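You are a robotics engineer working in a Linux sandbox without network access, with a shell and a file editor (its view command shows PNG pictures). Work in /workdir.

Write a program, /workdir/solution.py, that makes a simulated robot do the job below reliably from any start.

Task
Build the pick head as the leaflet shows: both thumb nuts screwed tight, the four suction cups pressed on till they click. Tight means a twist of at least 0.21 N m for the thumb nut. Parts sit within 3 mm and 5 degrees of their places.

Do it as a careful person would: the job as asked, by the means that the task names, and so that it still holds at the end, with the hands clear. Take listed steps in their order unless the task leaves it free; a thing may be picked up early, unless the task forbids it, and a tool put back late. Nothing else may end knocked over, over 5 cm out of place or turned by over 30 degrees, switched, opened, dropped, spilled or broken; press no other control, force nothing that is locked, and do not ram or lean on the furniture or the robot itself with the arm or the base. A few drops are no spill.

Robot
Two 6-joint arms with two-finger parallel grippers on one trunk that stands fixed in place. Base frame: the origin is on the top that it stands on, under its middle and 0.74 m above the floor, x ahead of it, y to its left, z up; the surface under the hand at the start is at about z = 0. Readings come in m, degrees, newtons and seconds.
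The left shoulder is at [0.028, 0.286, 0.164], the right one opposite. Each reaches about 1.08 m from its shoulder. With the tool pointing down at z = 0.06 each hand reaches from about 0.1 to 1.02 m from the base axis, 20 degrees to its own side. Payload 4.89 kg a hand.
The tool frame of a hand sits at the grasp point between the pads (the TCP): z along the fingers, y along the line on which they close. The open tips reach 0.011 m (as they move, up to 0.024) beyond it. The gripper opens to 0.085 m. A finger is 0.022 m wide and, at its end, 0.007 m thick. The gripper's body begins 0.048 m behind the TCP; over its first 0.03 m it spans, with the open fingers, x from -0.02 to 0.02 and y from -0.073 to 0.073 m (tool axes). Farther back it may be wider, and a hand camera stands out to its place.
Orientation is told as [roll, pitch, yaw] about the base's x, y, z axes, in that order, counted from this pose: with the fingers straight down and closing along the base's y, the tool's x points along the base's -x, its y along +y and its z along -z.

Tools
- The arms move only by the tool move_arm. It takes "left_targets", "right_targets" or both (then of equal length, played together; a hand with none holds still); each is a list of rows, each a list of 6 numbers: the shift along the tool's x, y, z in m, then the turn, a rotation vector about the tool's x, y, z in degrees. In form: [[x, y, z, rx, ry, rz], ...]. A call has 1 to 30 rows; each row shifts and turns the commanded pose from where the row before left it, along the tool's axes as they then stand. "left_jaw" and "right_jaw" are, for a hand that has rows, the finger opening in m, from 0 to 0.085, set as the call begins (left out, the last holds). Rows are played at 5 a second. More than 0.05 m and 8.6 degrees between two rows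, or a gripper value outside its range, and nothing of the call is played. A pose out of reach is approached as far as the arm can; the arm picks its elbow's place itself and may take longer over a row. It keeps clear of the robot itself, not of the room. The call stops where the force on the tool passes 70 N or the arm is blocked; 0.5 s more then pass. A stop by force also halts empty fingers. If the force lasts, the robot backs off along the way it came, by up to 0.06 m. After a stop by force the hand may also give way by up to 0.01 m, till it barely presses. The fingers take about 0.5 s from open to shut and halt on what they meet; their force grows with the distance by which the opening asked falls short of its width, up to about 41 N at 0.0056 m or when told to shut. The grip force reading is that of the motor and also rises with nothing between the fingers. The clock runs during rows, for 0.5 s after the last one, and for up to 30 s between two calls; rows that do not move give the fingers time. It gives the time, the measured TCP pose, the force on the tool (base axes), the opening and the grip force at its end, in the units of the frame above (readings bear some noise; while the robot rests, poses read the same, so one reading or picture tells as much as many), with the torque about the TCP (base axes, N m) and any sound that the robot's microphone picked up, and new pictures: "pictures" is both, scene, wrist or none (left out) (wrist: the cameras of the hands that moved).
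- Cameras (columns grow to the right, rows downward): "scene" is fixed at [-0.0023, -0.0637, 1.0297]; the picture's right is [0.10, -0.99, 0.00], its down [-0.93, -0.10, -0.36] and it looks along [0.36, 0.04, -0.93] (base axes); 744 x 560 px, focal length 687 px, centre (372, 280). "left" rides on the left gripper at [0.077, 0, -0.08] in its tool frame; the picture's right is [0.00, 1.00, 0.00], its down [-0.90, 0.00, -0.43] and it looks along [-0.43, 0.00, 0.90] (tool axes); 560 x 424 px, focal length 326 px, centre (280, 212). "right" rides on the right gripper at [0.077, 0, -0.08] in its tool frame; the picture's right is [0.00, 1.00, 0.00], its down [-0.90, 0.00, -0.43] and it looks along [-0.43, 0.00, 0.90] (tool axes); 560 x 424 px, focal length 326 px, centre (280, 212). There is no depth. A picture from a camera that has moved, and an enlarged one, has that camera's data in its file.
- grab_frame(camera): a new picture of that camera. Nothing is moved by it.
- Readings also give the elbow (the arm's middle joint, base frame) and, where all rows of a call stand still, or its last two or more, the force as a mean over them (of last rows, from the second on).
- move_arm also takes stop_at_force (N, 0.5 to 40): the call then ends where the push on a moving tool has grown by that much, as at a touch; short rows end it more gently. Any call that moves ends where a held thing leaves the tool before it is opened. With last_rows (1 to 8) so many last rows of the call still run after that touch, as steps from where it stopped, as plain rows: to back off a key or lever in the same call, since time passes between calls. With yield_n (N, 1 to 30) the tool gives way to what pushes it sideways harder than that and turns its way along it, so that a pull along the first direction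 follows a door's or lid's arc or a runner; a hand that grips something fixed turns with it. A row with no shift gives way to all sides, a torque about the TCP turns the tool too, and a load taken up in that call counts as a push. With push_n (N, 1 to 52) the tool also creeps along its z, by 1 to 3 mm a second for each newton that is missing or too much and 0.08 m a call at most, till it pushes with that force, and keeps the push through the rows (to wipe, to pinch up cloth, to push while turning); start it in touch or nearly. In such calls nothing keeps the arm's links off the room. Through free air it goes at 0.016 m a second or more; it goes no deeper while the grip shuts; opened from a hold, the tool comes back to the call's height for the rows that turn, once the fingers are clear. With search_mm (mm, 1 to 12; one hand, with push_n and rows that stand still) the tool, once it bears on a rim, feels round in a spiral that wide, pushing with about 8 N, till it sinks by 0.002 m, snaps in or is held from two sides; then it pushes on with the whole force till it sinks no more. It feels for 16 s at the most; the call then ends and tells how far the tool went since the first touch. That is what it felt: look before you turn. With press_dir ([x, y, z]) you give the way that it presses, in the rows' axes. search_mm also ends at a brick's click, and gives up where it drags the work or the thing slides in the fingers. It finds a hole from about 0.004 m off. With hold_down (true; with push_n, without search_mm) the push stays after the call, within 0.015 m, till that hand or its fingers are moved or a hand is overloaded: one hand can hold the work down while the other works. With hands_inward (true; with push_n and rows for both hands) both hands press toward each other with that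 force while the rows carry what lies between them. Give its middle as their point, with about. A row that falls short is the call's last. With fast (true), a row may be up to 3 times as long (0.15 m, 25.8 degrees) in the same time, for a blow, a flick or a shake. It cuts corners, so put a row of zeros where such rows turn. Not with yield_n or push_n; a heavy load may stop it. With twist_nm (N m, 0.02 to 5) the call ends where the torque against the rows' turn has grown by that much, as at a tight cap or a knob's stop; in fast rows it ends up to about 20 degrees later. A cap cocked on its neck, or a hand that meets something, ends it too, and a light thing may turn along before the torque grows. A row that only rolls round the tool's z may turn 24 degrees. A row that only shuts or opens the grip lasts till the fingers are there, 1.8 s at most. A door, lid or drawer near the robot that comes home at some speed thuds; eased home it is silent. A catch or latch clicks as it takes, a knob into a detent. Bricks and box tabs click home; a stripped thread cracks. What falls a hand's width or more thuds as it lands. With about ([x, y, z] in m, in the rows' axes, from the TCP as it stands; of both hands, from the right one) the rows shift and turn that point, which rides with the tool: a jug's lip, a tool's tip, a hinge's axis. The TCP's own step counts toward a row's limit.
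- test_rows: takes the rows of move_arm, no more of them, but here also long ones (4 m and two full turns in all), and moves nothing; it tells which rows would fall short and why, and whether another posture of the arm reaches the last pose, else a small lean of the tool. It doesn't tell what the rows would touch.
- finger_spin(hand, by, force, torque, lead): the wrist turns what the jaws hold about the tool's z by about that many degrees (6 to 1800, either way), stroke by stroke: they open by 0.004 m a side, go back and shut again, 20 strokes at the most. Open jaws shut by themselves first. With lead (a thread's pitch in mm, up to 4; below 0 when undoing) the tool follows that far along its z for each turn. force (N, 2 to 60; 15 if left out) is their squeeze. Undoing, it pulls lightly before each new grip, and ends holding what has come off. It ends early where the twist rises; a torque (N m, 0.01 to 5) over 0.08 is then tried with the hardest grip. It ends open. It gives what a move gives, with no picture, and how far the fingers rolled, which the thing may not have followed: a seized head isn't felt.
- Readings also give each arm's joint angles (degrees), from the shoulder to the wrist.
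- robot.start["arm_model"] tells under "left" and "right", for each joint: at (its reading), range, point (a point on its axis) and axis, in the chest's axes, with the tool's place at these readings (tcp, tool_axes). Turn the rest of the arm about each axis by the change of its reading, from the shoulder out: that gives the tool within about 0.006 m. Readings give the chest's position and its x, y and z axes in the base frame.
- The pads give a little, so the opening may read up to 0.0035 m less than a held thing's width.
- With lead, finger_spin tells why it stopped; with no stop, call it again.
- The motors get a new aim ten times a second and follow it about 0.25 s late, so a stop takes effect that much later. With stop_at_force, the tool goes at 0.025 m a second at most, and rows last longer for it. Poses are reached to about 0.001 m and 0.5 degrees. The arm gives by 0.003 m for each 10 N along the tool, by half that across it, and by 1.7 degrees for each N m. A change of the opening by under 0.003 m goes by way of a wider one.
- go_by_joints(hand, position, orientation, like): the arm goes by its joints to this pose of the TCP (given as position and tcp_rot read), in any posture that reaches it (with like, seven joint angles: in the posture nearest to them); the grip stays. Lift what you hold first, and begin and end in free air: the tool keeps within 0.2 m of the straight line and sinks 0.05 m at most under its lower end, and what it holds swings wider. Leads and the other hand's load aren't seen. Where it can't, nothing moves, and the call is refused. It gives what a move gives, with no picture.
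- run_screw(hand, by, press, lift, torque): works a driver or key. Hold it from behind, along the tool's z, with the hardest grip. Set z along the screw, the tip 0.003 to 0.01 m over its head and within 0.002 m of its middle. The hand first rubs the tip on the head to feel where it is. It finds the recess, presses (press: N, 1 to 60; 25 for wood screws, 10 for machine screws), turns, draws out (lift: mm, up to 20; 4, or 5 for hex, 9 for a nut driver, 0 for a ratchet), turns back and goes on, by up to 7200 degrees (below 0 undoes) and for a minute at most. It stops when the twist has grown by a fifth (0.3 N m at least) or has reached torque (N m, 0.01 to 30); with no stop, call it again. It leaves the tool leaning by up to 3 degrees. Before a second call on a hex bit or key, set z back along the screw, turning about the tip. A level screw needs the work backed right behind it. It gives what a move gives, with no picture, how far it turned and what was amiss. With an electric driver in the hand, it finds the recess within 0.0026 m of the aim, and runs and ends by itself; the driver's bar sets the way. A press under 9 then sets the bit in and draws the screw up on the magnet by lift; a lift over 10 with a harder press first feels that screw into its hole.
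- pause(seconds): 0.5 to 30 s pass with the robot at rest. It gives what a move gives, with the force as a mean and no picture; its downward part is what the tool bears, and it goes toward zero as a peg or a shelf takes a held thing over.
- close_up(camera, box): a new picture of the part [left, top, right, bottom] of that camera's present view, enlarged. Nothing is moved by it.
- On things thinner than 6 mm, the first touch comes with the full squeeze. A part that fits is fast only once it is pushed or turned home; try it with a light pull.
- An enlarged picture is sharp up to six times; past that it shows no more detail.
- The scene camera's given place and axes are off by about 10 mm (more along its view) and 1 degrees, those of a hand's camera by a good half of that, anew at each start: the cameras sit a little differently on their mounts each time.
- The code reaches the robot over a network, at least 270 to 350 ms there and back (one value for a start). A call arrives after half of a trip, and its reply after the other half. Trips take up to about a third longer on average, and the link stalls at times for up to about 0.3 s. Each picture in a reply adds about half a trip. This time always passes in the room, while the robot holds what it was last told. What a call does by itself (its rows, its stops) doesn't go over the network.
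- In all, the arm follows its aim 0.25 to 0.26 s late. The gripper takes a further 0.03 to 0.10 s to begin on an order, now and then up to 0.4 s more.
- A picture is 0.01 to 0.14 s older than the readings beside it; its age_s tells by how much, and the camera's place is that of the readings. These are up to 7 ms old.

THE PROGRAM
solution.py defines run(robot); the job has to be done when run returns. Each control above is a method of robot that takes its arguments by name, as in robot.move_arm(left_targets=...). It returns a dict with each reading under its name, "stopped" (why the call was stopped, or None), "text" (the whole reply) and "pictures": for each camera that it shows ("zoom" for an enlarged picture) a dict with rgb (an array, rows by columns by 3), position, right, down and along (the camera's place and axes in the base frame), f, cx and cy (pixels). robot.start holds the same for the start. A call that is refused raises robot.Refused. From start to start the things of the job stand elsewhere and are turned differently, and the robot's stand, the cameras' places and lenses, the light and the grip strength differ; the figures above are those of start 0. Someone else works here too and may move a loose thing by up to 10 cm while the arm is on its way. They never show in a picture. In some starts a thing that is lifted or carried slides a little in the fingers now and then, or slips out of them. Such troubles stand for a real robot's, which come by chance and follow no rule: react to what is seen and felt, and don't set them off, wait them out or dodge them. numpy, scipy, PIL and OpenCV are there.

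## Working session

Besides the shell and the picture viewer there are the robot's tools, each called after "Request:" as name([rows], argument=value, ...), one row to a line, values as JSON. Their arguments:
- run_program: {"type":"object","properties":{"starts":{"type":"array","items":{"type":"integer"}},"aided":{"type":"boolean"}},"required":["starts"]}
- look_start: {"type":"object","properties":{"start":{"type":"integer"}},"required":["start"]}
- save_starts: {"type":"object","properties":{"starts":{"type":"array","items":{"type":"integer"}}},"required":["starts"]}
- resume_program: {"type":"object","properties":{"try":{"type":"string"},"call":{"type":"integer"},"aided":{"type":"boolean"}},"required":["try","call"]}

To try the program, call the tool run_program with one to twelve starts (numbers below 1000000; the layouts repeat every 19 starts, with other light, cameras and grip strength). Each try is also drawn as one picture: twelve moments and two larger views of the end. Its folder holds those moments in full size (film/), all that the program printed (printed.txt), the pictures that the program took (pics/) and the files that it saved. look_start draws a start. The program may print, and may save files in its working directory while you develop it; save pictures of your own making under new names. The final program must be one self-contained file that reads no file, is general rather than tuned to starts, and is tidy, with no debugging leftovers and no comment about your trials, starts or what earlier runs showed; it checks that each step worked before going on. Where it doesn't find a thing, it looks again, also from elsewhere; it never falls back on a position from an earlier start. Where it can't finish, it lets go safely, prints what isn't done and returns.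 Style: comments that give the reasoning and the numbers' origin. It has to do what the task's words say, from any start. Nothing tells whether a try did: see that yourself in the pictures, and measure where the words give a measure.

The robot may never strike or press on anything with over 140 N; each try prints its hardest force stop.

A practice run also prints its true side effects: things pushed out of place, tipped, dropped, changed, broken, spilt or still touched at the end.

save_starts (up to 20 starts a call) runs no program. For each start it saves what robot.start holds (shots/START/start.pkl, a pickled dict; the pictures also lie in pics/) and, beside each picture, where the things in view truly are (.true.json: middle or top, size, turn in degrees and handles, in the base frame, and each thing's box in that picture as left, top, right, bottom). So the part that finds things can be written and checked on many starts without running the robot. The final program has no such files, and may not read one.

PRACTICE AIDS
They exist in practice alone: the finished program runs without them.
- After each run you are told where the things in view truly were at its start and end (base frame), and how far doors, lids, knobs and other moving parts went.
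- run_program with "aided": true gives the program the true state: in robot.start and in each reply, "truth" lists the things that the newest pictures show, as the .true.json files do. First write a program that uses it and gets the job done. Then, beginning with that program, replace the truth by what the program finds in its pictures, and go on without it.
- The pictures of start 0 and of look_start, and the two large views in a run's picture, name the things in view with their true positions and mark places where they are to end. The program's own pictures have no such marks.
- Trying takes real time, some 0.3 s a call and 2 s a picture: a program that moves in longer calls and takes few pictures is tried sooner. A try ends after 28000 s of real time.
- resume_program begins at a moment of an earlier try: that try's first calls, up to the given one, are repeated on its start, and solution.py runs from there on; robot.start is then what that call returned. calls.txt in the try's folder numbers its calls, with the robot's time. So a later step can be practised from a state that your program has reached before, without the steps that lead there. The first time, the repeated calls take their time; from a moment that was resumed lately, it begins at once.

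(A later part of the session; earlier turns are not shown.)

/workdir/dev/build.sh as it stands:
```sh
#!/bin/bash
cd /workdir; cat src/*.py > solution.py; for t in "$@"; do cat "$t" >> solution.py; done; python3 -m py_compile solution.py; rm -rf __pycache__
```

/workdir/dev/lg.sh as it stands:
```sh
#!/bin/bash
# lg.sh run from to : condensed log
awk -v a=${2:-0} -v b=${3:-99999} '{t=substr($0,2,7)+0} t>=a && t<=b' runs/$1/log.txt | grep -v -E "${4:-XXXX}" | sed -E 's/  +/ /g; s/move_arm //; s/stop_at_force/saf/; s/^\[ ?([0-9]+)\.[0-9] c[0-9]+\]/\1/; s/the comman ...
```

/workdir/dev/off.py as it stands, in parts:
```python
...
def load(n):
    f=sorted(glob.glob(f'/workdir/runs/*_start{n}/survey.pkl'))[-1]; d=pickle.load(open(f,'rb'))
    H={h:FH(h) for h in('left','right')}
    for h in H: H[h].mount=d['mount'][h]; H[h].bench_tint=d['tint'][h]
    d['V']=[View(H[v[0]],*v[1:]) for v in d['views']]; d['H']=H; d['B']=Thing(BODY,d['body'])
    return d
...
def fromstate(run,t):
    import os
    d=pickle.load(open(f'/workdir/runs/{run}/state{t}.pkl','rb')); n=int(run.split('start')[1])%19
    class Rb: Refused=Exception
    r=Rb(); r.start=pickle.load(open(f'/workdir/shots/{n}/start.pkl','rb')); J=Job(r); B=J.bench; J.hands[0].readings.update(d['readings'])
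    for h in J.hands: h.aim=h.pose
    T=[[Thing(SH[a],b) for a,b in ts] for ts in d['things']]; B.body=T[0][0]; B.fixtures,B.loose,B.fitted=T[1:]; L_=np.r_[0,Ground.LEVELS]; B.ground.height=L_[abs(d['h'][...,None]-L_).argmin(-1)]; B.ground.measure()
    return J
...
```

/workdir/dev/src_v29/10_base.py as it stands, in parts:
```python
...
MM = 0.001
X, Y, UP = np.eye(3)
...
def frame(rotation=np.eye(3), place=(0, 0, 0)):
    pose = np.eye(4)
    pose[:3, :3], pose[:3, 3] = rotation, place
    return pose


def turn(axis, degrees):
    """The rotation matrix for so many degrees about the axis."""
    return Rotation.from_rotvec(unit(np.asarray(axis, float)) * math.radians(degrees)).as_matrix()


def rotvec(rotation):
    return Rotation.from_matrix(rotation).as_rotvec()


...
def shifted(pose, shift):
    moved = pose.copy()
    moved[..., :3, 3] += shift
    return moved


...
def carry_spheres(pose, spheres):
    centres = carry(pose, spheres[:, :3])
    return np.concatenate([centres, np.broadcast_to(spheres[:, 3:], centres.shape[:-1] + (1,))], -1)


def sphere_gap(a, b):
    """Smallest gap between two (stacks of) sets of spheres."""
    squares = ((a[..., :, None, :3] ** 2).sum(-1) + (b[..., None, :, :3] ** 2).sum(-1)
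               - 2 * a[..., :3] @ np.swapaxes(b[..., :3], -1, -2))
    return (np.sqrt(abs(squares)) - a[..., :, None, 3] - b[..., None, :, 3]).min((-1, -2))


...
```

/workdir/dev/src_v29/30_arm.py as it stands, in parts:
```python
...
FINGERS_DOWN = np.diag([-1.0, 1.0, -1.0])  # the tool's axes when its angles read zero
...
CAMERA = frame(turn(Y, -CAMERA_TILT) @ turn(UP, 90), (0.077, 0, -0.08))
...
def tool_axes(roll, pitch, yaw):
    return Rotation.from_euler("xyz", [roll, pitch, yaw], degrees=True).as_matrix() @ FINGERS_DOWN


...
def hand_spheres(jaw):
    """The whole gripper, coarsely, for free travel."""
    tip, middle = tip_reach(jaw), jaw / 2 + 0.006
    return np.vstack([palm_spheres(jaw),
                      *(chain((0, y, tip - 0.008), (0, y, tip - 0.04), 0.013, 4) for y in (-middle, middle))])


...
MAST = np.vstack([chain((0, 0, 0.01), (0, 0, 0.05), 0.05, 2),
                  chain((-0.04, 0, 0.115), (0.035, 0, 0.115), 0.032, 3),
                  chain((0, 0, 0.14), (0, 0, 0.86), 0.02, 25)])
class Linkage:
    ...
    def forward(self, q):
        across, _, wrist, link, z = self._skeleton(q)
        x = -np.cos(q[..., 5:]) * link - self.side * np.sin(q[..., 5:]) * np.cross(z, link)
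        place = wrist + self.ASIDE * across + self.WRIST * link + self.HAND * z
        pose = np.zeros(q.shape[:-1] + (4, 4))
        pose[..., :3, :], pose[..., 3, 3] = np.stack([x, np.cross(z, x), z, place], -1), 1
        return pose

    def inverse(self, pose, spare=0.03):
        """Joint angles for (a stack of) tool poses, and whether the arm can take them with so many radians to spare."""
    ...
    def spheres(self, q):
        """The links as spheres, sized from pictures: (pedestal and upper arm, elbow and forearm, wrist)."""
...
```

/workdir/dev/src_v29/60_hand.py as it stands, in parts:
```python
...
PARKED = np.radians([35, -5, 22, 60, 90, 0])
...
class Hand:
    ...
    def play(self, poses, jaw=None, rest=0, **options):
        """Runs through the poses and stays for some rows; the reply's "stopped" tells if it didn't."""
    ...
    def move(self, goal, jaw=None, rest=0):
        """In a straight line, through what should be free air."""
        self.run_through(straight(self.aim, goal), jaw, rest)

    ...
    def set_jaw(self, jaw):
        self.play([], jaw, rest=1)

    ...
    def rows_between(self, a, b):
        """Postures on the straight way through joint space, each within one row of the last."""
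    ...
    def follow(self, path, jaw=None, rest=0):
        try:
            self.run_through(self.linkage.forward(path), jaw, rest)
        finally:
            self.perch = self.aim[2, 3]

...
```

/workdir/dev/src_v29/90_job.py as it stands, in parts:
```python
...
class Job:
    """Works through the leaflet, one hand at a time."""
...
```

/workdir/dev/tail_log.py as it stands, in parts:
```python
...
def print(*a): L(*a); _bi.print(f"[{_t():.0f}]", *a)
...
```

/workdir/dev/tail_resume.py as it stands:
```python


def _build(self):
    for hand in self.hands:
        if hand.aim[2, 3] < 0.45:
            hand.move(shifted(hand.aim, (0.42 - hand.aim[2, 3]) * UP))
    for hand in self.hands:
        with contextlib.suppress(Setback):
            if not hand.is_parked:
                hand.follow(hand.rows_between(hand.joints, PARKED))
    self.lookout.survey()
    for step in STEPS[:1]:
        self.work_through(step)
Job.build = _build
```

```bash
cd /workdir; grep -h "out of reach" runs/03[1-4]*/log.txt | sed -E 's/op[0-9.]+ g.*hand out of reach, approached as far as the arm can//' | cut -c1-330 | head -40; sed -n 285,320p src/60_hand.py; sed -n 1,55p src/70_survey.py
```

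```text
[1064.3 c369]     move_arm r {} at [ 187.7 -430.    42.8] [-0.1, 45.1, -0.2] op16.6 F[-0.2, -0.3, 0.9] T-0.02 right hand out of reach, approached as far as the arm can: row 1 (row 1: the arm would meet the robot's body; short by 0.016 m and 0.0 degrees)
[ 762.1 c335]     move_arm l {'stop_at_force': 6} at [ 119.7 -311.9   70.3] [0.1, -29.9, -120.9] op39.6 F[0.9, -0.4, -0.4] T0.02 left hand out of reach, approached as far as the arm can: row 8 (row 8: the arm would meet the robot's body; short by 0.004 m and 0.0 degrees)
[ 817.9 c351]     move_arm l {} at [ 122.5 -309.9   40.6] [-0.1, 44.9, 59.5] op27.8 F[-0.1, 0.0, -0.9] T0.0 left hand out of reach, approached as far as the arm can: row 1 (row 1: the arm would meet the robot's body; short by 0.02 m and 0.0 degrees)
[1033.9 c382]     move_arm r {} at [ 189.4 -425.3   75.9] [0.3, 45.3, 10.8] op16.6 F[0.4, 0.6, -0.6] T-0.05 right hand out of reach, approached as far as the arm can: row 2 (row 2: the arm would meet the robot's body; short by 0.014 m and 0.0 degrees)
[ 518.3 c254]     move_arm r {'right_jaw': 0.085} at [ 178.4 -344.4  104.2] [0.4, -28.7, -137.5] : row 17 (row 17: the arm would meet the robot's body; short by 0.008 m and 1.0 degrees)
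[1000.1 c374]     move_arm r {} at [ 187.2 -428.1   40.8] [0.1, 44.9, -1.6] : row 1 (row 1: the arm would meet the robot's body; short by 0.018 m and 0.0 degrees)
        self.load.pose = np.linalg.inv(tool) @ max([kept, *bolder], key=first)[1].pose


def look_at(hands, target, distance, slant=25, unlike=()):
    """Takes a view of the target from about that distance and slant, with one of the hands.

    It picks the handiest place with a free line of sight, turned away from the views in `unlike`.
    """
    options = []
    choices = grid((1, 1.3, 1.7), {slant, 0, 25, 45}, range(0, 360, 15))  # times the distance, slant, yaw
    axes = np.array([tool_axes(0, CAMERA_TILT - s, yaw) for _, s, yaw in choices])
    eyes = target - distance * choices[:, :1] * (axes @ CAMERA[:3, 2])
    poses = np.array([frame(a, eye - a @ CAMERA[:3, 3]) for a, eye in zip(axes, eyes)])
    drawback = 20 * (choices[:, 0] - 1) + 0.2 * abs(choices[:, 1] - slant)
    for view in unlike:
        apart = Rotation.from_matrix(axes @ view.tool[:3, :3].T).magnitude()
        drawback += 20 * np.maximum(0, 1 - apart / math.radians(90))
    for hand in hands:
        q, able = hand.linkage.inverse(poses)
        cost = drawback + hand.effort(q) + hand.wariness(q)
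        options += [(cost[i], hand, q[i], eyes[i]) for i in np.flatnonzero(able)]
    for _, hand, q, eye in sorted(options, key=first):
        sight = chain(target + 0.03 * unit(eye - target), eye, 0.0, 24)
        robot = np.vstack([*hand.linkage.spheres(q), hand.other.parked_spheres, MAST])
        own_gap, gap = hand.gaps(q[None], WIDE_OPEN)
        if own_gap[0] < SELF_GAP or gap[0] < 0.02 or sphere_gap(sight, robot) < 0.01:
            continue
        try:
            hand.travel(hand.linkage.forward(q), None if hand.load else WIDE_OPEN, STILL)
        except OutOfReach:
            continue
        return hand.look()
    raise OutOfReach("there is no place to look from")
# ------------------------------------------------------------------ the survey

FAR, NEAR = 0.42, 0.21  # viewing distances: with the fingers above the leaflets, and for exact work


def signs(view, shapes, known):
    """How much each pixel suggests one of these parts (0 to 1), or NaN where it can't tell."""
    trays = [thing for thing in known if thing.shape in TRAYS]
    parts = [thing for thing in known if thing.shape in SMALL]
    body = [thing for thing in known if thing.shape is BODY]  # its fittings and studs have the parts' colours
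    heights = view.cover(body, 0.003)
    hidden = (~view.clear | ~np.isnan(view.cover(parts, 0.003)) | (heights > BODY.deck + MM)
              | (heights > 0) & np.isnan(view.cover(body, 0, decks=True)))
    if STEM not in shapes:
        sign = view.hue(shapes[0]) > 1
    else:
        # A stem mirrors its surroundings. On the bench it is a little greyer than that and slim ...
        width = round(0.013 / (view.eye[2] / view.focal)) * 2 + 1
        sign = (-view.tint() / 0.25).clip(0, 1)
        bulk = cv2.morphologyEx(np.uint8(sign > 0.5), cv2.MORPH_OPEN, disc(width))
        sign[(cv2.dilate(bulk, disc(9)) > 0) | ~np.isnan(view.cover(known, 0.003))] = np.nan
        # ... and on top of a larger thing it is darker or lighter than that.
        for tray in trays:
            top = ~np.isnan(view.cover([tray], -0.003, decks=True)) & ~hidden
            if top.any():
                light = np.log(view.rgb[top, 1] + 4.0)
                sign[top] = (abs(light - np.median(light)) / 0.7).clip(0, 0.6)
    return np.where(hidden, np.float32(np.nan), sign)


def hunches(views, shapes, known, area):
    """How strongly the views agree on signs of such a part, and where; the likeliest first."""
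    cell, heights = 0.003, np.array([8, 18, 28, 40, 52, 64]) * MM  # from a part on the bench to one on the body
    places = np.stack(np.meshgrid(np.arange(*area[:2], cell), np.arange(*area[2:], cell), heights), -1)
    places = places.astype(np.float32)
    votes, count = np.zeros((2, *places.shape[:-1]), np.float32)
    for view in views:
        sign = sample(signs(view, shapes, known), view.project(places), np.nan)
        votes += np.nan_to_num(sign)
        count += ~np.isnan(sign)
    votes = ndimage.gaussian_filter(votes / (count + 0.5) * (count > 1), (1.2, 1.2, 0))
    for thing in known:
        if thing.shape in TRAYS:
            votes[thing.distance(places - 0.005 * UP) < -0.001] = 0
    # One peak to a part's size (7 cells are 21 mm). Steel gives weaker signs than the colours do.
    peaks = (votes == ndimage.maximum_filter(votes, (7, 7, 11))) & (votes > (0.3 if STEM in shapes else 0.45))
    return sorted(zip(votes[peaks], places[peaks].astype(float)), key=first, reverse=True)


def best_views(views, point, count):
    """The sharpest few views of a point, from different directions."""
    chosen = []
    for view in sorted((view for view in views if view.shows(point)), key=lambda view: math.dist(view.eye, point)):
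        if all(angle(view.eye - point, other.eye - point) > 10 for other in chosen):
            chosen.append(view)
```

```bash
cd /workdir; cat dev/tail_ped.py | head -40; cat dev/tail_survey.py; cat > dev/trace.py <<'EOF'
import sys,glob,json,re
from off import *
run=sys.argv[1]; a,b=float(sys.argv[2]),float(sys.argv[3])
calls=[l.split() for l in open(f'/workdir/runs/{run}/calls.txt')]
pics=[f for f in sorted(glob.glob(f'/workdir/runs/{run}/pics/*.json')) if '/000_' not in f]
pc=[c for c in calls if c[3] in('grab_frame','close_up')]
print(len(pics),len(pc))
for c,f in zip(pc,pics):
    if a<=float(c[1])<=b and c[3]=='grab_frame':
        j=json.load(open(f)); cam=frame(np.c_[j['right'],j['down'],j['along']],j['position']); t=cam@np.linalg.inv(CAMERA)
        print(c[0],c[1],f.split('/')[-1][:-5],(t[:3,3]*1000).round(),'z',t[:3,2].round(2),'x',t[:3,0].round(2), '+zoom' if any(int(d[0])==int(c[0])+1 for d in pc) else '')
EOF
cd dev; OMP_NUM_THREADS=1 python3 trace.py 037_start7478 240 520; OMP_NUM_THREADS=1 python3 trace.py 037_start7344 940 1200
```

```text
# ---- dev only: how near the pedestals and the mast will the controller go?
def _wt(self, step):
    if step.shape is not BUSH: return
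    B = self.bench; rng = np.random.default_rng(1); n = 0
    for k in range(200):
        c, r0 = [((0.06, 0.42), 0.075), ((0.06, -0.42), 0.075), ((0, 0), 0.05)][k % 3]
        a = rng.uniform(-80, 80); r = r0 + rng.uniform(0.012, 0.03); xy = np.r_[c, 0] + r * turn(UP, a) @ X
        part = resting(BUSH, xy, rng.uniform(0, 360), 78)
        if B.room(xy[None])[0] < 0.04: continue
        T = next(self.resting_places_at(xy)); s = plan_pick(self.hands, part, T)
        if s is None: L('none', _pp(part)); continue
        h = self.hand = s.hand; q, _ = h.linkage.inverse(np.array([s.hover, s.pose])); g = h.gaps(q[:1], WIDE_OPEN)[0][0], h.gaps(q[1:], s.jaw)[0][0]
        try:
            h.travel(s.hover, WIDE_OPEN); st = 'hover'; h.set_jaw(s.jaw); t = h.feel(s.pose); st = f'touch{t}'; left = np.linalg.norm(h.pose[:3, 3] - s.pose[:3, 3]); h.move(h.overhead); res = f'OK {st} {left*1000:.1f}'
        except Setback as e:
            res = f'{e} {np.linalg.norm(h.pose[:3, 3] - s.pose[:3, 3])*1000:.0f}'
            with contextlib.suppress(Setback): h.move(h.overhead)
        print(k % 3, (xy[:2] * 1000).round(), f'r{(r-r0)*1000:.0f}', h.name, f'lean{angle(-s.pose[:3,2],UP):.0f} gaps {g[0]*1000:.0f} {g[1]*1000:.0f}', res)
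        for h in self.hands: h.mishaps = []
        n += 1
        if n >= 16: break
def _rpa(self, xy):
    self.spot = xy
    yield [t for _, ts in self.resting_places(BUSH) for t in ts]
Job.work_through = _wt; Job.resting_places_at = _rpa


def run(robot):
    import pickle,time
    t0=time.time()
    bench, readings = Bench(), dict(robot.start)
    hands=[Hand(n,robot,readings,bench) for n in('left','right')]
    hands[0].other,hands[1].other=hands[1],hands[0]
    truth={}
    grab=robot.grab_frame
    class R:
        Refused=robot.Refused
        def __getattr__(s,k): return getattr(robot,k)
        def grab_frame(s,**k):
            r=grab(**k)
            tr=r.get('truth',[])
            for t in (tr['things'] if isinstance(tr,dict) else tr): truth[(t['name'],tuple(np.round(t['centre'],2)))]=t
            return r
    for h in hands: h.robot=R()
    for h in hands: h.rise(0.09)
    for h in hands: h.follow(h.rows_between(h.joints,PARKED))
    L=Lookout(hands,bench)
    bench.body=L.find_body(); M=[]; L.calibrate(FAR,M); views=[m.view for m in M]; bench.ground.carve(views,[bench.body])
    t1=readings['time_s']
    views+=list(L.sweep(L.area(),views))
    L.calibrate(NEAR,M); views+=[m.view for m in M[4:]]
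    print(len(views),'views',t1,readings['time_s'],'real',round(time.time()-t0),'cpu',round(time.process_time()))
    pickle.dump(dict(views=[(v.hand.name,v.tool,v.rgb,v.focal,v.centre,v.robot) for v in views],mount={h.name:h.mount for h in hands},tint={h.name:h.bench_tint for h in hands},body=bench.body.pose,truth=list(truth.values()),start={k:v for k,v in robot.start.items() if k!='pictures'}),open('survey.pkl','wb'))
130 130
118 244.9 146_right [179. 296. 182.] z [ 0.17  0.29 -0.94] x [-0.47 -0.82 -0.33] 
122 260.6 151_left [218. 377. 155.] z [-0.17  0.29 -0.94] x [ 0.47 -0.82 -0.33] +zoom
126 271.4 156_left [170. 554. 244.] z [-0.   -0.08 -1.  ] x [-0.    1.   -0.08] +zoom
134 294.1 165_left [203. 471. 217.] z [-0.42 -0.11 -0.9 ] x [-0.87 -0.23  0.43] 
136 301.3 167_left [249. 541. 183.] z [-0.24 -0.24 -0.94] x [ 0.67  0.66 -0.34] 
138 305.5 170_left [267. 364. 404.] z [ 0.01 -0.01 -1.  ] x [ 0.71 -0.7   0.01] 
141 321.4 173_right [187. 442.  95.] z [-0.48  0.57 -0.67] x [-0.43  0.51  0.74] +zoom
151 343.6 185_left [267. 518. 181.] z [-0.28 -0.17 -0.94] x [ 0.82  0.47 -0.33] 
153 350.2 187_left [200. 479. 216.] z [-0.37 -0.22 -0.9 ] x [-0.78 -0.45  0.43] 
155 356.4 189_left [178. 428. 307.] z [-0.11  0.41 -0.9 ] x [-0.23  0.87  0.43] 
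157 363.1 192_left [185. 444.  97.] z [-0.49  0.56 -0.67] x [-0.44  0.51  0.74] +zoom
165 373.9 200_left [201. 479. 216.] z [-0.38 -0.22 -0.9 ] x [-0.78 -0.45  0.43] 
167 380.7 202_left [250. 542. 183.] z [-0.24 -0.24 -0.94] x [ 0.66  0.67 -0.34] 
169 383.8 205_left [170. 549. 293.] z [-0.    0.01 -1.  ] x [0.   1.   0.01] 
172 398.1 208_left [186. 444.  97.] z [-0.49  0.56 -0.67] x [-0.44  0.5   0.75] +zoom
180 408.9 217_left [200. 479. 217.] z [-0.37 -0.21 -0.9 ] x [-0.78 -0.45  0.43] 
182 416.1 219_left [227. 560. 183.] z [-0.16 -0.29 -0.94] x [ 0.47  0.82 -0.33] 
186 431.2 224_right [322. 373. 245.] z [-0.29  0.17 -0.94] x [ 0.82 -0.47 -0.34] 
188 442.4 226_right [186. 443.  96.] z [-0.49  0.56 -0.67] x [-0.44  0.5   0.74] +zoom
198 465.6 237_left [250. 540. 184.] z [-0.24 -0.24 -0.94] x [ 0.67  0.67 -0.34] 
200 472.4 240_left [198. 480. 215.] z [-0.38 -0.22 -0.9 ] x [-0.78 -0.45  0.43] 
202 477.4 242_left [240. 340. 403.] z [ 0.   -0.01 -1.  ] x [ 0.5  -0.87  0.01] 
204 487.9 244_left [185. 444.  97.] z [-0.49  0.56 -0.67] x [-0.44  0.51  0.74] +zoom
212 498.8 253_left [200. 480. 216.] z [-0.37 -0.22 -0.9 ] x [-0.78 -0.45  0.43] 
214 506.0 255_left [225. 558. 183.] z [-0.17 -0.29 -0.94] x [ 0.47  0.82 -0.33] 
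150 150
368 948.1 417_left [277. -47. 162.] z [-0.  0. -1.] x [-1. -0.  0.] +zoom
371 954.5 420_left [ 107. -145.   92.] z [ 0.02  0.26 -0.96] x [-0.07 -0.96 -0.26] +zoom
378 967.4 428_left [279. -17. 163.] z [ 0.07  0.25 -0.96] x [-0.25 -0.93 -0.26] +zoom
385 976.7 435_left [277. -18. 162.] z [ 0.06  0.25 -0.97] x [-0.25 -0.93 -0.26] +zoom
389 986.8 439_left [ 323. -392.   94.] z [-0.21 -0.15 -0.97] x [ 0.77  0.58 -0.26] +zoom
396 1000.7 446_left [284.  62. 165.] z [-0.19 -0.18 -0.97] x [ 0.68  0.68 -0.26] +zoom
399 1004.1 449_left [278.  58. 154.] z [-0.08 -0.15 -0.99] x [ 0.49  0.85 -0.17] +zoom
408 1033.7 459_left [278.  57. 154.] z [-0.09 -0.15 -0.98] x [ 0.49  0.86 -0.17] +zoom
417 1063.5 469_left [279.  57. 154.] z [-0.09 -0.15 -0.98] x [ 0.49  0.86 -0.18] +zoom
```

```bash
cd /workdir; cp solution.py dev/solution_v29.py; cd dev; OMP_NUM_THREADS=1 python3 trace.py 037_start7478 520 1400 | grep zoom; echo; OMP_NUM_THREADS=1 python3 trace.py 037_start6808 1150 2700 | grep zoom; cd ..; cat >> dev/tail_resume.py <<'EOF'
PATIENCE = -4
EOF
dev/build.sh dev/tail_resume.py dev/tail_log.py
```

```text
234 584.2 277_left [182. 444.  92.] z [-0.49  0.56 -0.67] x [-0.44  0.5   0.74] +zoom
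251 632.3 296_left [182. 444.  97.] z [-0.49  0.56 -0.67] x [-0.44  0.5   0.74] +zoom
```

Request:
resume_program(try="037_start7478", call=138)

```text
start 7478: the program ran to its end; ended at 655 s after 130 calls; force stops 0; side effects: none; picture: runs/038_start7478/film.png
truly, at the start (base frame, m): guide bush middle [0.199, 0.294, 0.014], turned -111.0 degrees; nozzle stem middle [0.406, 0.151, 0.029], turned -43.0 degrees; guide bush middle [0.446, 0.071, 0.014], turned -44.0 degrees; nozzle stem middle [0.11, 0.181, 0.029], turned -24.0 degrees; guide bush middle [0.224, 0.158, 0.014], turned 57.0 degrees; nozzle stem middle [0.284, 0.216, 0.036], turned 162.0 degrees; guide bush middle [0.236, 0.395, 0.014], turned -29.0 degrees; nozzle stem middle [0.393, 0.201, 0.029], turned 145.0 degrees; keeper plate middle [0.38, -0.032, 0.018], turned -89.0 degrees; suction cup middle [0.337, -0.337, 0.019], turned -10.0 degrees; suction cup middle [0.47, -0.224, 0.009], turned -174.0 degrees; suction cup middle [0.556, -0.252, 0.009], turned -4.0 degrees; thumb nut middle [0.153, 0.051, 0.007], turned -92.0 degrees; thumb nut middle [0.135, -0.084, 0.007], turned -138.0 degrees; leaflet middle [0.593, 0.015, 0.133], turned -92.0 degrees; plate rest middle [0.38, -0.032, 0.007], turned -89.0 degrees
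truly, at the end (base frame, m): guide bush middle [0.28, -0.013, 0.032], turned -80.0 degrees; nozzle stem middle [0.406, 0.151, 0.029], turned -43.0 degrees; guide bush middle [0.28, 0.023, 0.032], turned -13.0 degrees; nozzle stem middle [0.11, 0.181, 0.029], turned -24.0 degrees; guide bush middle [0.28, 0.059, 0.032], turned 73.0 degrees; nozzle stem middle [0.284, 0.216, 0.036], turned 162.0 degrees; guide bush middle [0.17, 0.462, 0.009], turned 7.0 degrees; nozzle stem middle [0.393, 0.201, 0.029], turned 145.0 degrees; keeper plate middle [0.38, -0.032, 0.018], turned -89.0 degrees; thumb nut middle [0.153, 0.051, 0.007], turned -92.0 degrees; thumb nut middle [0.135, -0.084, 0.007], turned -138.0 degrees
[503] setback: there is no room to grip a guide bush
[558] setback: the left arm fell short
[603] setback: the right arm fell short
[649] setback: the left arm fell short
[649] stopped: GiveUp('too many setbacks')
[655] not done: 1 x guide bush to fit, 4 x nozzle stem to fit, 1 x keeper plate to fit, 2 x thumb nut to fit, 4 x suction cup to fit
[655] fitted 3 real 295 cpu 26 calls 130
```

```bash
cd /workdir; W=290 dev/lg.sh 038_start7478 440 661 'spot ' | head -50; ls runs/038_start7478; cat src/50_bench.py
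```

```text
464 #6 search bush [169.8 461.6 9.4] t78.0 L0.78
464 examine [ 555. -255. 18.]
481 #7 search cup [ 556. -252.3 8.9] t0.0 L0.75
481 examine [170. 462. 9.]
503 #8 search bush [169.8 461.9 9.4] t78.0 L0.79
503 setback: there is no room to grip a guide bush
503 recover
506 review [170. 462. 9.]
540 #9 review bush [169.6 461.7 9.4] t78.0 d[-0.2 -0.2] 0.1 L0.66 
540 spot_parts
540 pick bush [169.6 461.7 9.4] t78.0 left [180. 443. 31.] lean49 jaw26 f187 w22 gf16
540 l {'left_jaw': 0.085} at [185.5 440.4 198.7] [20.2, 44.0, -31.4] op85.4 g0.0 F[0.6, 0.5, -0.2] T0.01 left hand out of reach, approached as far as the arm can: row 24 (row 24: the arm would meet the robot's body; short by 0.009 m and 2.0 degrees)
557 setback: the left arm fell short
557 recover
559 review [170. 462. 9.]
587 #10 review bush [169.7 461.7 9.4] t78.0 d[ 0.1 -0.1] 0.1 L0.57 
587 spot_parts
587 pick bush [169.7 461.7 9.4] t78.0 right [186. 443. 31.] lean48 jaw29 f139 w22 gf19
597 #11 _rck/recheck bush [169.7 462.1 9.4] t78.0 d[-0.1 0.4] 0.1 L0.87 
600 r {'saf': 6} at [185.9 442.9 93.4] [0.1, 47.9, -48.9] op28.8 g0.2 F[-0.6, 1.1, -0.6] T0.0 right hand out of reach, approached as far as the arm can: row 2 (row 2: the arm would meet the robot's body; short by 0.004 m and 0.0 degrees)
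602 setback: the right arm fell short
602 recover
605 review [170. 462. 9.]
636 #12 review bush [169.7 461.8 9.4] t78.0 d[ 0.1 -0.3] 0.0 L0.64 
636 spot_parts
636 pick bush [169.7 461.8 9.4] t78.0 left [186. 443. 31.] lean48 jaw29 f139 w22 gf19
644 #13 _rck/recheck bush [169.5 461.9 9.4] t78.0 d[-0.2 0.2] 0.1 L0.87 
647 l {'saf': 6} at [186. 443.6 93.3] [-0.1, 47.9, -49.0] op29.1 g0.0 F[0.0, 0.3, 0.2] T-0.06 left hand out of reach, approached as far as the arm can: row 2 (row 2: the arm would meet the robot's body; short by 0.004 m and 0.0 degrees)
649 setback: the left arm fell short
649 stopped: GiveUp('too many setbacks')
649 finish
654 not done: 1 x guide bush to fit, 4 x nozzle stem to fit, 1 x keeper plate to fit, 2 x thumb nut to fit, 4 x suction cup to fit
654 fitted 3 real 295 cpu 26 calls 130
calls.txt
events.pkl
film
film.png
log.txt
pics
printed.txt
solution.py
state503.pkl
state557.pkl
state602.pkl
# ------------------------------------------------------------------ the bench

class Ground:
    """A height map of whatever stands about besides the known things: leaflets, walls, others' work.

    It starts out full and is carved away: a point is free if some view saw bare bench behind it.
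    """

    CELL, CORNER, SIZE = 0.004, np.array([-0.12, -1.0]), (230, 475)  # all that the hands can get to
    # The second last level lies just above the leaflets; the last one stands for walls.
    LEVELS = np.array([6, 12, 20, 30, 42, 56, 75, 100, 130, 165, 200, 240, 280, 9999]) * MM

    def __init__(self, shoulders):
        self.points = np.moveaxis(np.indices(self.SIZE), 0, -1) * self.CELL + self.CORNER
        x, y = np.moveaxis(self.points, -1, 0)
        self.height = np.where((x < 0.6) & (abs(y) < 0.5), *self.LEVELS[-2:])  # no wall comes nearer the robot
        # The robot hides its own feet, and nothing tall can stand where its shoulders swing.
        for radius, height in ((0.22, self.LEVELS[6]), (0.1, 0)):
            for shoulder in shoulders:
                self.height[np.hypot(x - shoulder[0], y - shoulder[1]) < radius] = height
        self.height[np.hypot(x, y) < 0.075] = 0
        self.measure()

    def carve(self, views, known):
        """Lowers the map wherever the views looked through to the bench or to a known thing."""
        for view in views:
            bare = cv2.morphologyEx(np.uint8(abs(view.tint()) < 0.15), cv2.MORPH_OPEN, np.ones((3, 3)))
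            cover = view.cover(known, 0.002)  # a known thing hides only what is lower than itself
            floor = np.where(view.clear, np.where(np.isnan(cover), np.where(bare, 0, np.inf), cover), np.inf)
            for level in self.LEVELS[:-1]:
                cells = np.nonzero(self.height > level)
                points = np.c_[self.points[cells], np.full(len(cells[0]), level)]
                free = sample(floor, view.project(points), np.inf) <= level
                self.height[cells[0][free], cells[1][free]] = level
        self.erase(known)

    def erase(self, known):
        """Takes the known things out of the map; their shapes are kept clear of more exactly."""
        own = np.zeros(self.SIZE, np.uint8)
        for thing in known:
            for solid in thing.corners(0.005):
                cells = np.rint((solid[:, :2] - self.CORNER) / self.CELL).astype(np.int32)
                cv2.fillConvexPoly(own, cv2.convexHull(cells[:, ::-1].copy()), 1)
        self.height[own > 0] = 0
        self.measure()

    def measure(self):
        """For each level, how far aside the nearest cell lies that is higher."""
        # Views from the front can't carve the air before a leaflet's face. The leaflets lean back by
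        # 28 degrees and all else is low, so short of the walls a slope of 20 degrees bounds the heights.
        row = np.arange(self.SIZE[0])[:, None]
        behind = (row - np.maximum.accumulate(row * (self.height <= self.LEVELS[0]))) * self.CELL
        bound = np.maximum(behind / math.tan(math.radians(20)), self.LEVELS[6])
        height = np.where(self.height < self.LEVELS[-1], np.minimum(self.height, bound), self.height)
        cells = [cv2.distanceTransform(np.uint8(height <= level), cv2.DIST_L2, 5) for level in self.LEVELS[:-1]]
        self.aside = (np.clip(cells, 0.5, 100) - 0.5) * self.CELL
        # A wall may run along either side, also behind the shoulders, where the elbows swing and no camera
        # sees. It is taken to stand where the bare bench ends, less 15 mm for the elbow's coarse model.
        bare = self.points[0, (self.height <= self.LEVELS[0]).sum(0) > 8, 1]
        self.sides = bare.min() + 0.015, bare.max() - 0.015

    def aside_of(self, points):
        i, j = np.clip(np.rint((points[:, :2] - self.CORNER) / self.CELL).astype(int), 0, np.subtract(self.SIZE, 1)).T
        return self.aside[:, i, j]

    def distance(self, points):
        """From each point to the nearest of the map's cells, the bench top and the side walls."""
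        above = np.maximum(points[:, 2] - self.LEVELS[1:, None], 0)
        return np.min([np.sqrt((self.aside_of(points) ** 2 + above ** 2).min(0)), points[:, 2],
                       points[:, 1] - self.sides[0], self.sides[1] - points[:, 1]], axis=0)


class Bench:
    """All that is known about the workplace."""

    def __init__(self, shoulders):
        self.ground = Ground(shoulders)
        self.body = None
        self.fixtures = []  # rack, peg board and plate rest
        self.loose = []  # the job's parts that lie about
        self.fitted = []  # the parts on the body, posed in its frame

    def assembly(self):
        if self.body is None:
            return []
        return [self.body, *(Thing(part.shape, self.body.pose @ part.pose) for part in self.fitted)]

    def things(self, but=None):
        return [thing for thing in self.assembly() + self.fixtures + self.loose if thing is not but]

    def free_seats(self, step):
        """The step's places that are still empty, as poses in the body's frame."""
        taken = [part.pose[0, 3] for part in self.fitted if part.shape is step.shape]
        return [frame(place=(x * MM, 0, step.home)) for x in step.places if x * MM not in taken]

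    def record(self, part):
        """Notes a part that was just seen: as fitted if it sits in a free seat, else as loose."""
        step = STEP_OF[part.shape]
        is_due = not any(self.free_seats(earlier) for earlier in STEPS[:STEPS.index(step)])
        deepest = 0.009 if part.shape is NUT else 0.003  # a nut may have run down its thread's 7 mm
        for seat in self.free_seats(step) if is_due else ():
            off = self.body.local(part.pose[:3, 3]) - seat[:3, 3]
            # A little tighter than the task's 3 mm and 5 degrees.
            if math.hypot(*off[:2]) < 0.0025 and -deepest < off[2] < 0.002 and angle(part.axis, UP) < 4:
                self.fitted.append(Thing(part.shape, seat))
                return
        # It is nothing new if it lies within a known part of its kind.
        if all(thing.distance(part.middle) > 0 for thing in self.things() if thing.shape is part.shape):
            self.loose.append(part)

    def is_on_body(self, part):
        x, y, z = abs(self.body.local(part.middle))
        return x < 0.115 and y < 0.025 and z > BODY.deck - 0.01  # over the block, or partly in a bore

    def missing(self, shapes):
        """Those kinds of which not all parts are accounted for."""
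        known = [part.shape for part in self.loose + self.fitted]
        return [shape for shape in shapes if known.count(shape) < len(STEP_OF[shape].places)]

    def floors(self, shape, place):
        """The heights at which an upright part may stand near there: on the bench, or on or sunk in a tray."""
        heights = {0.0}
        for tray in [self.body, *self.fixtures]:
            if tray.distance(np.r_[place[:2], tray.shape.deck / 2]) < 0.02:
                heights |= {tray.shape.deck, max(tray.shape.deck - shape.shoulder, 0)}
        return sorted(heights)

    def room(self, spots):
        """How far the nearest thing is from each of these spots on the bench."""
        return np.min([self.ground.aside_of(spots)[0], *(thing.distance(spots) for thing in self.things())], axis=0)

    def gap(self, spheres, but=None):
        """The least gap between (each of a stack of) sets of spheres and all that is on the bench; exact if small."""
        centres, radii = spheres[..., :3].reshape(-1, 3), spheres[..., 3].ravel()
        gaps = self.ground.distance(centres) - radii
        low = np.flatnonzero(centres[:, 2] - radii < 0.115)  # no known thing is over 0.09 m high
        x, y, reach = centres[low, 0], centres[low, 1], radii[low] + 0.02
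        for thing in self.things(but):
            middle = thing.middle
            near = low[np.maximum(abs(x - middle[0]), abs(y - middle[1])) < reach + thing.shape.radius]
            if len(near):
                gaps[near] = np.minimum(gaps[near], thing.distance(centres[near]) - radii[near])
        return gaps.reshape(spheres.shape[:-1]).min(-1)
```

```bash
cd /workdir/dev; cat > balk.py <<'EOF'
from off import *
import re
J=fromstate('038_start7478',503); H={h.name[0]:h for h in J.hands}
print([h.linkage.base for h in J.hands])
D=[]
for f in sorted(glob.glob('/workdir/runs/*/log.txt')):
    for l in open(f):
        m=re.search(r"move_arm ([lr]) .*? at \[([^\]]*)\] \[([^\]]*)\] op([\d.]+)",l)
        if not m: continue
        p=np.array(m[2].split(),float)*MM; r=[float(x) for x in m[3].split(',')]
        if 'out of reach' in l and "robot's body" not in l: continue
        D.append((f.split('/')[-2],m[1],frame(tool_axes(*r),p),float(m[4])*MM,"robot's body" in l,'stop_at_force' in l, l))
pickle.dump(D,open('balk.pkl','wb'))
def parts(h,pose,jaw):
    q,_=h.linkage.inverse(pose); root,fore,wr=h.linkage.spheres(q)
    g=carry_spheres(pose,hand_spheres(round(jaw,3))); go=carry_spheres(pose,hand_spheres(0.085)); o=h.other.parked_spheres
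    fix=np.vstack([root,o,MAST])
    return np.array([sphere_gap(g,fix),sphere_gap(go,fix),sphere_gap(go[-8:],fix),sphere_gap(go[:-8],fix),sphere_gap(wr,fix),sphere_gap(go,fore),sphere_gap(np.vstack([root,fore]),np.vstack([o,MAST]))])*1000
print('cols: grip(actual) grip(open) fingers(open) palm(open) wrist grip-fore arm-other')
R=[(d,parts(H[d[1]],d[2],d[3])) for d in D]
print(len(R))
for d,g in R:
    if d[4]: print('BALK',d[0][:14],d[1],(d[2][:3,3]*1000).round(),f'j{d[3]*1000:.0f}','fine' if d[5] else re.search(r'short by ([\d.]+)',d[6])[1] if 'short by 0' in d[6] else '',g.round())
ok=sorted([(g[1],d,g) for d,g in R if not d[4]],key=first)[:25]
for _,d,g in ok: print('ok',d[0][:14],d[1],(d[2][:3,3]*1000).round(),f'j{d[3]*1000:.0f}',g.round())
EOF
OMP_NUM_THREADS=1 timeout 300 python3 balk.py
```

```text
[array([0.06  , 0.4202, 0.164 ]), array([ 0.06  , -0.4198,  0.164 ])]
cols: grip(actual) grip(open) fingers(open) palm(open) wrist grip-fore arm-other
6043
BALK 017_start35 r [165. 360.  90.] j24 fine [ 27.  23.  23.  28.  68. 111.  30.]
BALK 018_start54 l [393. 163.  75.] j14 fine [152. 152. 198. 152.  25. 155. 194.]
BALK 018_start54 l [393. 163.  76.] j14 fine [153. 153. 198. 153.  26. 155. 194.]
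BALK 023_start37 r [ 188. -429.   41.] j17 0.017 [ 32.  45.  48.  45.  98.  67. 199.]
BALK 023_start37 r [ 188. -429.   42.] j17 fine [ 32.  45.  48.  45.  99.  66. 198.]
BALK 023_start37 r [ 188. -429.   42.] j17 fine [ 32.  45.  48.  45.  99.  66. 198.]
BALK 023_start37 r [ 188. -429.   42.] j17 fine [ 32.  45.  48.  45.  99.  66. 198.]
BALK 023_start37 r [ 188. -429.   42.] j17 fine [ 32.  45.  48.  45.  99.  66. 198.]
BALK 023_start37 r [ 188. -429.   42.] j17 fine [ 32.  45.  48.  45.  99.  66. 198.]
BALK 023_start37 r [ 188. -429.   42.] j17 fine [ 32.  45.  48.  45.  99.  66. 198.]
BALK 023_start37 r [ 188. -429.   42.] j17 fine [ 32.  45.  48.  45.  99.  66. 198.]
BALK 023_start37 r [ 188. -429.   42.] j17 fine [ 32.  45.  48.  45.  99.  66. 198.]
BALK 023_start37 r [ 188. -429.   42.] j17 fine [ 32.  45.  48.  45.  99.  66. 198.]
BALK 023_start37 r [ 188. -429.   42.] j17 fine [ 32.  45.  48.  45.  99.  66. 198.]
BALK 023_start37 r [ 188. -429.   42.] j17 fine [ 32.  45.  48.  45.  99.  66. 198.]
BALK 023_start37 r [ 188. -429.   42.] j17 fine [ 32.  45.  48.  45.  99.  66. 198.]
BALK 023_start37 r [ 187. -429.   64.] j17 fine [ 31.  48.  49.  48. 109.  67. 176.]
BALK 023_start43 r [ 278. -396.   99.] j36 fine [ 16.  16. 105.  16.  69. 105. 101.]
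BALK 030_start0 l [118. 306.  82.] j85 0.003 [ 45.  45.  45.  50. 115.  58. 219.]
BALK 030_start0 r [ 178. -486.  108.] j85 0.021 [ 31.  31.  33.  31. 101.  75.  71.]
BALK 030_start0 r [ 170. -400.   92.] j26 fine [ 13.  16.  16.  39. 116.  40. 181.]
BALK 030_start0 l [40. 62. 72.] j26 fine [ -5. -13. -13.   5.  36. 105. 205.]
BALK 030_start0 r [130. 335.  92.] j34 fine [ 24.  40.  41.  40.  98. 135.  53.]
BALK 030_start0 r [ 119. -318.   99.] j85 0.008 [ 25.  25.  25.  30. 111.  80. 207.]
BALK 030_start0 l [136. 317.  96.] j85 0.018 [ 21.  21.  21.  47.  76.  26. 234.]
BALK 030_start0 l [ 43. -62.  55.] j34 fine [  5.  17.  17.  33.  26. 109. 103.]
BALK 030_start0 l [ 36. -68.  64.] j34 fine [  3.  13.  13.  17.  31. 119. 127.]
BALK 030_start0 r [ 104. -303.   91.] j85 0.008 [ 22.  22.  22.  49.  42.  32. 194.]
BALK 030_start699 l [125. 331.  96.] j29 fine [ 13.  15.  15.  20. 106.  37. 219.]
BALK 030_start699 l [127. 329.  96.] j85 0.027 [ 17.  17.  17.  23. 108.  37. 219.]
BALK 030_start699 r [153. 362.  93.] j34 fine [ 17.  26.  26.  26.  98. 137.  18.]
BALK 030_start699 r [ 170. -393.   92.] j85 0.006 [ 21.  21.  21.  42. 118.  43. 181.]
BALK 030_start699 l [41. 63. 71.] j26 fine [ -4. -12. -12.   6.  38. 106. 206.]
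BALK 030_start699 r [131. 335.  91.] j34 fine [ 25.  41.  42.  41.  99. 135.  53.]
BALK 030_start699 l [ 123. -322.   92.] j40 fine [ 24.  29.  29.  31.  81. 137.  53.]
BALK 030_start699 l [188. 347. 120.] j85  [ 36.  36.  37.  36. 111.  82. 182.]
BALK 030_start699 l [ 169. -392.   94.] j39 fine [ 21.  34.  34.  61. 127. 144.  26.]
BALK 031_start1405 r [ 188. -430.   43.] j17 0.016 [ 32.  46.  47.  46.  99.  65. 197.]
BALK 031_start1708 l [ 120. -312.   70.] j40 fine [ 34.  42.  47.  42.  87. 130.  60.]
BALK 031_start1708 l [ 122. -310.   41.] j28 0.02 [ 32.  43.  48.  43.  79. 141.  39.]
BALK 032_start3438 r [ 189. -425.   76.] j17 0.014 [ 32.  44.  44.  56. 114.  58. 167.]
BALK 034_start4406 r [ 178. -344.  104.] j85 0.008 [ 35.  35.  37.  35. 100.  84. 181.]
BALK 034_start5224 r [ 187. -428.   41.] j17 0.018 [ 32.  44.  48.  44.  98.  67. 198.]
BALK 038_start7478 l [186. 440. 199.] j85 0.009 [ 17.  17.  17.  37. 132.  18. 182.]
BALK 038_start7478 r [186. 443.  93.] j29 fine [ 26.  14.  14.  34. 114. 146.  24.]
BALK 038_start7478 l [186. 444.  93.] j29 fine [ 26.  14.  14.  34.  86.  18. 184.]
ok 030_start0 l [22. 80. 30.] j34 [  1.   0.   0.   1.  43. 118. 215.]
ok 030_start0 l [57. 61. 28.] j26 [  5.   5.  12.   5.  41. 119. 218.]
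ok 030_start699 l [ 38. -69.  94.] j34 [ 10.   9.   9.  10.  33. 119. 128.]
ok 030_start699 l [ 40. -69.  94.] j85 [  9.   9.   9.  12.  36. 119. 129.]
ok 030_start699 l [ 40. -69.  94.] j34 [ 12.  10.  10.  12.  36. 119. 129.]
ok 030_start699 l [ 39. -70.  28.] j34 [  6.  13.  17.  13.  35. 119. 126.]
ok 017_start22 l [124.   9.  27.] j16 [ 14.  14.  31.  14.  43. 106. 184.]
ok 017_start22 l [124.   8.  27.] j30 [ 14.  14.  31.  14.  43. 106. 184.]
ok 030_start699 l [66. 63. 24.] j21 [  9.  18.  18.  51. 117. 144. 170.]
ok 030_start699 r [116. 256.  85.] j85 [ 19.  19.  39.  19.  60. 108.  79.]
ok 030_start699 r [116. 256.  85.] j85 [ 19.  19.  39.  19.  60. 108.  79.]
ok 030_start699 l [ 83. -23.  26.] j26 [  6.  20.  20.  47. 115. 126.  70.]
ok 016_start23 l [  67. -268.   98.] j36 [ 20.  20.  36.  20.  70. 130.  87.]
ok 016_start23 l [  68. -268.   98.] j0 [ 20.  20.  36.  20.  70. 130.  87.]
ok 030_start0 l [ 85. -22.  25.] j26 [  7.  21.  21.  48. 116. 126.  71.]
ok 016_start23 l [  71. -274.   29.] j39 [ 27.  26.  26.  27.  70. 136.  52.]
ok 030_start699 r [51. 66. 27.] j34 [ 15.  26.  30.  26.  37. 112. 119.]
ok 016_start23 l [  71. -274.   29.] j28 [ 27.  26.  26.  27.  70. 136.  53.]
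ok 030_start0 r [51. 68. 29.] j34 [ 16.  27.  31.  27.  38. 113. 119.]
ok 027_start67 r [167.  83.  28.] j24 [ 28.  28.  81.  28.  27. 109. 100.]
ok 027_start67 r [167.  84.  28.] j11 [ 28.  28.  82.  28.  27. 109. 100.]
ok 017_start35 l [ 187. -286.   37.] j14 [ 29.  29.  86.  29.  81. 106.  33.]
ok 017_start35 l [ 187. -285.   35.] j39 [ 29.  29.  87.  29.  81. 106.  33.]
ok 019_start24 l [ 79. -49.  56.] j12 [ 23.  30.  39.  30.  73. 121. 144.]
ok 019_start24 l [ 79. -49.  55.] j24 [ 24.  31.  39.  31.  73. 121. 144.]
```

```bash
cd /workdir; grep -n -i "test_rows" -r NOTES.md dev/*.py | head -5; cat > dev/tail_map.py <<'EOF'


def run(robot):
    import pickle, time
    J = Job(robot); out = []; t0 = time.time()
    for h in J.hands: h.move(shifted(h.aim, 0.09 * UP))
    for h in J.hands: h.follow(h.rows_between(h.joints, PARKED))
    c = J.hands[1].linkage.base * [1, 1, 0]
    for h in J.hands[::-1]:
        q, _ = h.linkage.inverse(frame(FINGERS_DOWN, (0.36, -0.15 * h.linkage.side, 0.33)))
        h.follow(h.rows_between(h.joints, q))
        for jaw in (0.03, 0.085):
            h.set_jaw(jaw); h.play([], rest=3)
            for az, lean, roll, z in itertools.product((0, 50), (0, 20, 40, 60), (0, 90, 180), (0.025, 0.06, 0.095) if jaw < 0.05 else (0.025, 0.095)):
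                d = turn(UP, az) @ X; axes = turn(UP, az) @ turn(Y, lean) @ FINGERS_DOWN @ turn(UP, roll)
                P = [frame(axes, c + r * d + z * UP) for r in np.arange(0.18, 0.078, -0.004)]
                q1, able = h.linkage.inverse(shifted(P[0], 0.05 * d + 0.1 * UP))
                if not able: continue
                poses = [h.aim, *h.linkage.forward(np.linspace(h.joints, q1, 5)[1:]), *P]
                steps = [np.linalg.inv(a) @ b for a, b in itertools.pairwise(poses)]
                rows = [np.r_[s[:3, 3], np.degrees(rotvec(s[:3, :3]))].tolist() for s in steps]
                try: text = robot.test_rows(**{h.name + '_targets': rows})['text']
                except robot.Refused as e: text = 'REFUSED ' + str(e)
                out.append((h.name, jaw, az, lean, roll, z, np.array(poses), text))
                if len(out) in (1, 20): print(text[:700], time.time() - t0)
                if time.time() - t0 > 330: break
        h.follow(h.rows_between(h.joints, PARKED))
    pickle.dump(out, open('map.pkl', 'wb')); print(len(out), time.time() - t0)
EOF
dev/build.sh dev/tail_map.py
```

```text
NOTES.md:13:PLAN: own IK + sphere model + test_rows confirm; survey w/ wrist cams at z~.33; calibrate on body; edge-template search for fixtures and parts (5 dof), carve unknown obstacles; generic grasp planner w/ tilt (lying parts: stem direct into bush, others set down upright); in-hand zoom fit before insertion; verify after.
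dev/tail_reach.py:35:            rep=robot.test_rows(**{h+'_targets':rows(pose(h),L[h].forward(Q))})
```

Request:
resume_program(try="037_start6004", call=1)

```text
start 6004: the program ran to its end; ended at 102 s after 211 calls; force stops 0; side effects: none; picture: runs/039_start6004/film.png
truly, at the start (base frame, m): guide bush middle [0.195, 0.002, 0.014], turned 56.0 degrees; nozzle stem middle [0.228, 0.29, 0.029], turned -147.0 degrees; guide bush middle [0.178, 0.147, 0.014], turned -33.0 degrees; nozzle stem middle [0.5, 0.159, 0.029], turned 69.0 degrees; guide bush middle [0.303, 0.293, 0.014], turned 41.0 degrees; nozzle stem middle [0.114, 0.036, 0.029], turned 57.0 degrees; guide bush middle [0.45, 0.153, 0.014], turned -39.0 degrees; nozzle stem middle [0.395, 0.142, 0.029], turned -65.0 degrees; keeper plate middle [0.409, -0.023, 0.018], turned -81.0 degrees; suction cup middle [0.425, -0.208, 0.009], turned -87.0 degrees; suction cup middle [0.417, -0.247, 0.009], turned 72.0 degrees; suction cup middle [0.35, -0.049, 0.009], turned -101.0 degrees; suction cup middle [0.377, -0.175, 0.009], turned 146.0 degrees; thumb nut middle [0.201, -0.318, 0.007], turned -75.0 degrees; thumb nut middle [0.425, -0.375, 0.007], turned 33.0 degrees; leaflet middle [0.616, -0.109, 0.133], turned -94.0 degrees
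truly, at the end (base frame, m): guide bush middle [0.195, 0.002, 0.014], turned 56.0 degrees; nozzle stem middle [0.228, 0.29, 0.029], turned -147.0 degrees; guide bush middle [0.178, 0.147, 0.014], turned -33.0 degrees; nozzle stem middle [0.5, 0.159, 0.029], turned 69.0 degrees; guide bush middle [0.303, 0.293, 0.014], turned 41.0 degrees; nozzle stem middle [0.114, 0.036, 0.029], turned 57.0 degrees; guide bush middle [0.45, 0.153, 0.014], turned -39.0 degrees; nozzle stem middle [0.395, 0.142, 0.029], turned -65.0 degrees; keeper plate middle [0.409, -0.023, 0.018], turned -81.0 degrees; suction cup middle [0.425, -0.208, 0.009], turned -87.0 degrees; suction cup middle [0.417, -0.247, 0.009], turned 72.0 degrees; suction cup middle [0.35, -0.049, 0.009], turned -101.0 degrees; suction cup middle [0.377, -0.175, 0.009], turned 146.0 degrees; thumb nut middle [0.201, -0.318, 0.007], turned -75.0 degrees; thumb nut middle [0.425, -0.375, 0.007], turned 33.0 degrees
right hand would fall short: row 5, 6, 7, 8, 9, 10, 11, 12, 13, 14, 15, 16, 17, 18, 19, 20, 21, 22, 23, 24, 25, 26, 27, 28, 29, 30 (row 5: the arm would meet the robot's body; short by 0.05 m and 0.0 degrees; no clear posture reaches the last pose from here) 8.886026620864868
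right hand would fall short: row 20, 21, 22, 23, 24, 25, 26, 27, 28, 29, 30 (row 20: the arm would meet the robot's body; short by 0.007 m and 0.0 degrees; no clear posture reaches the last pose from here) 19.38755750656128
195 124.82008814811707
```

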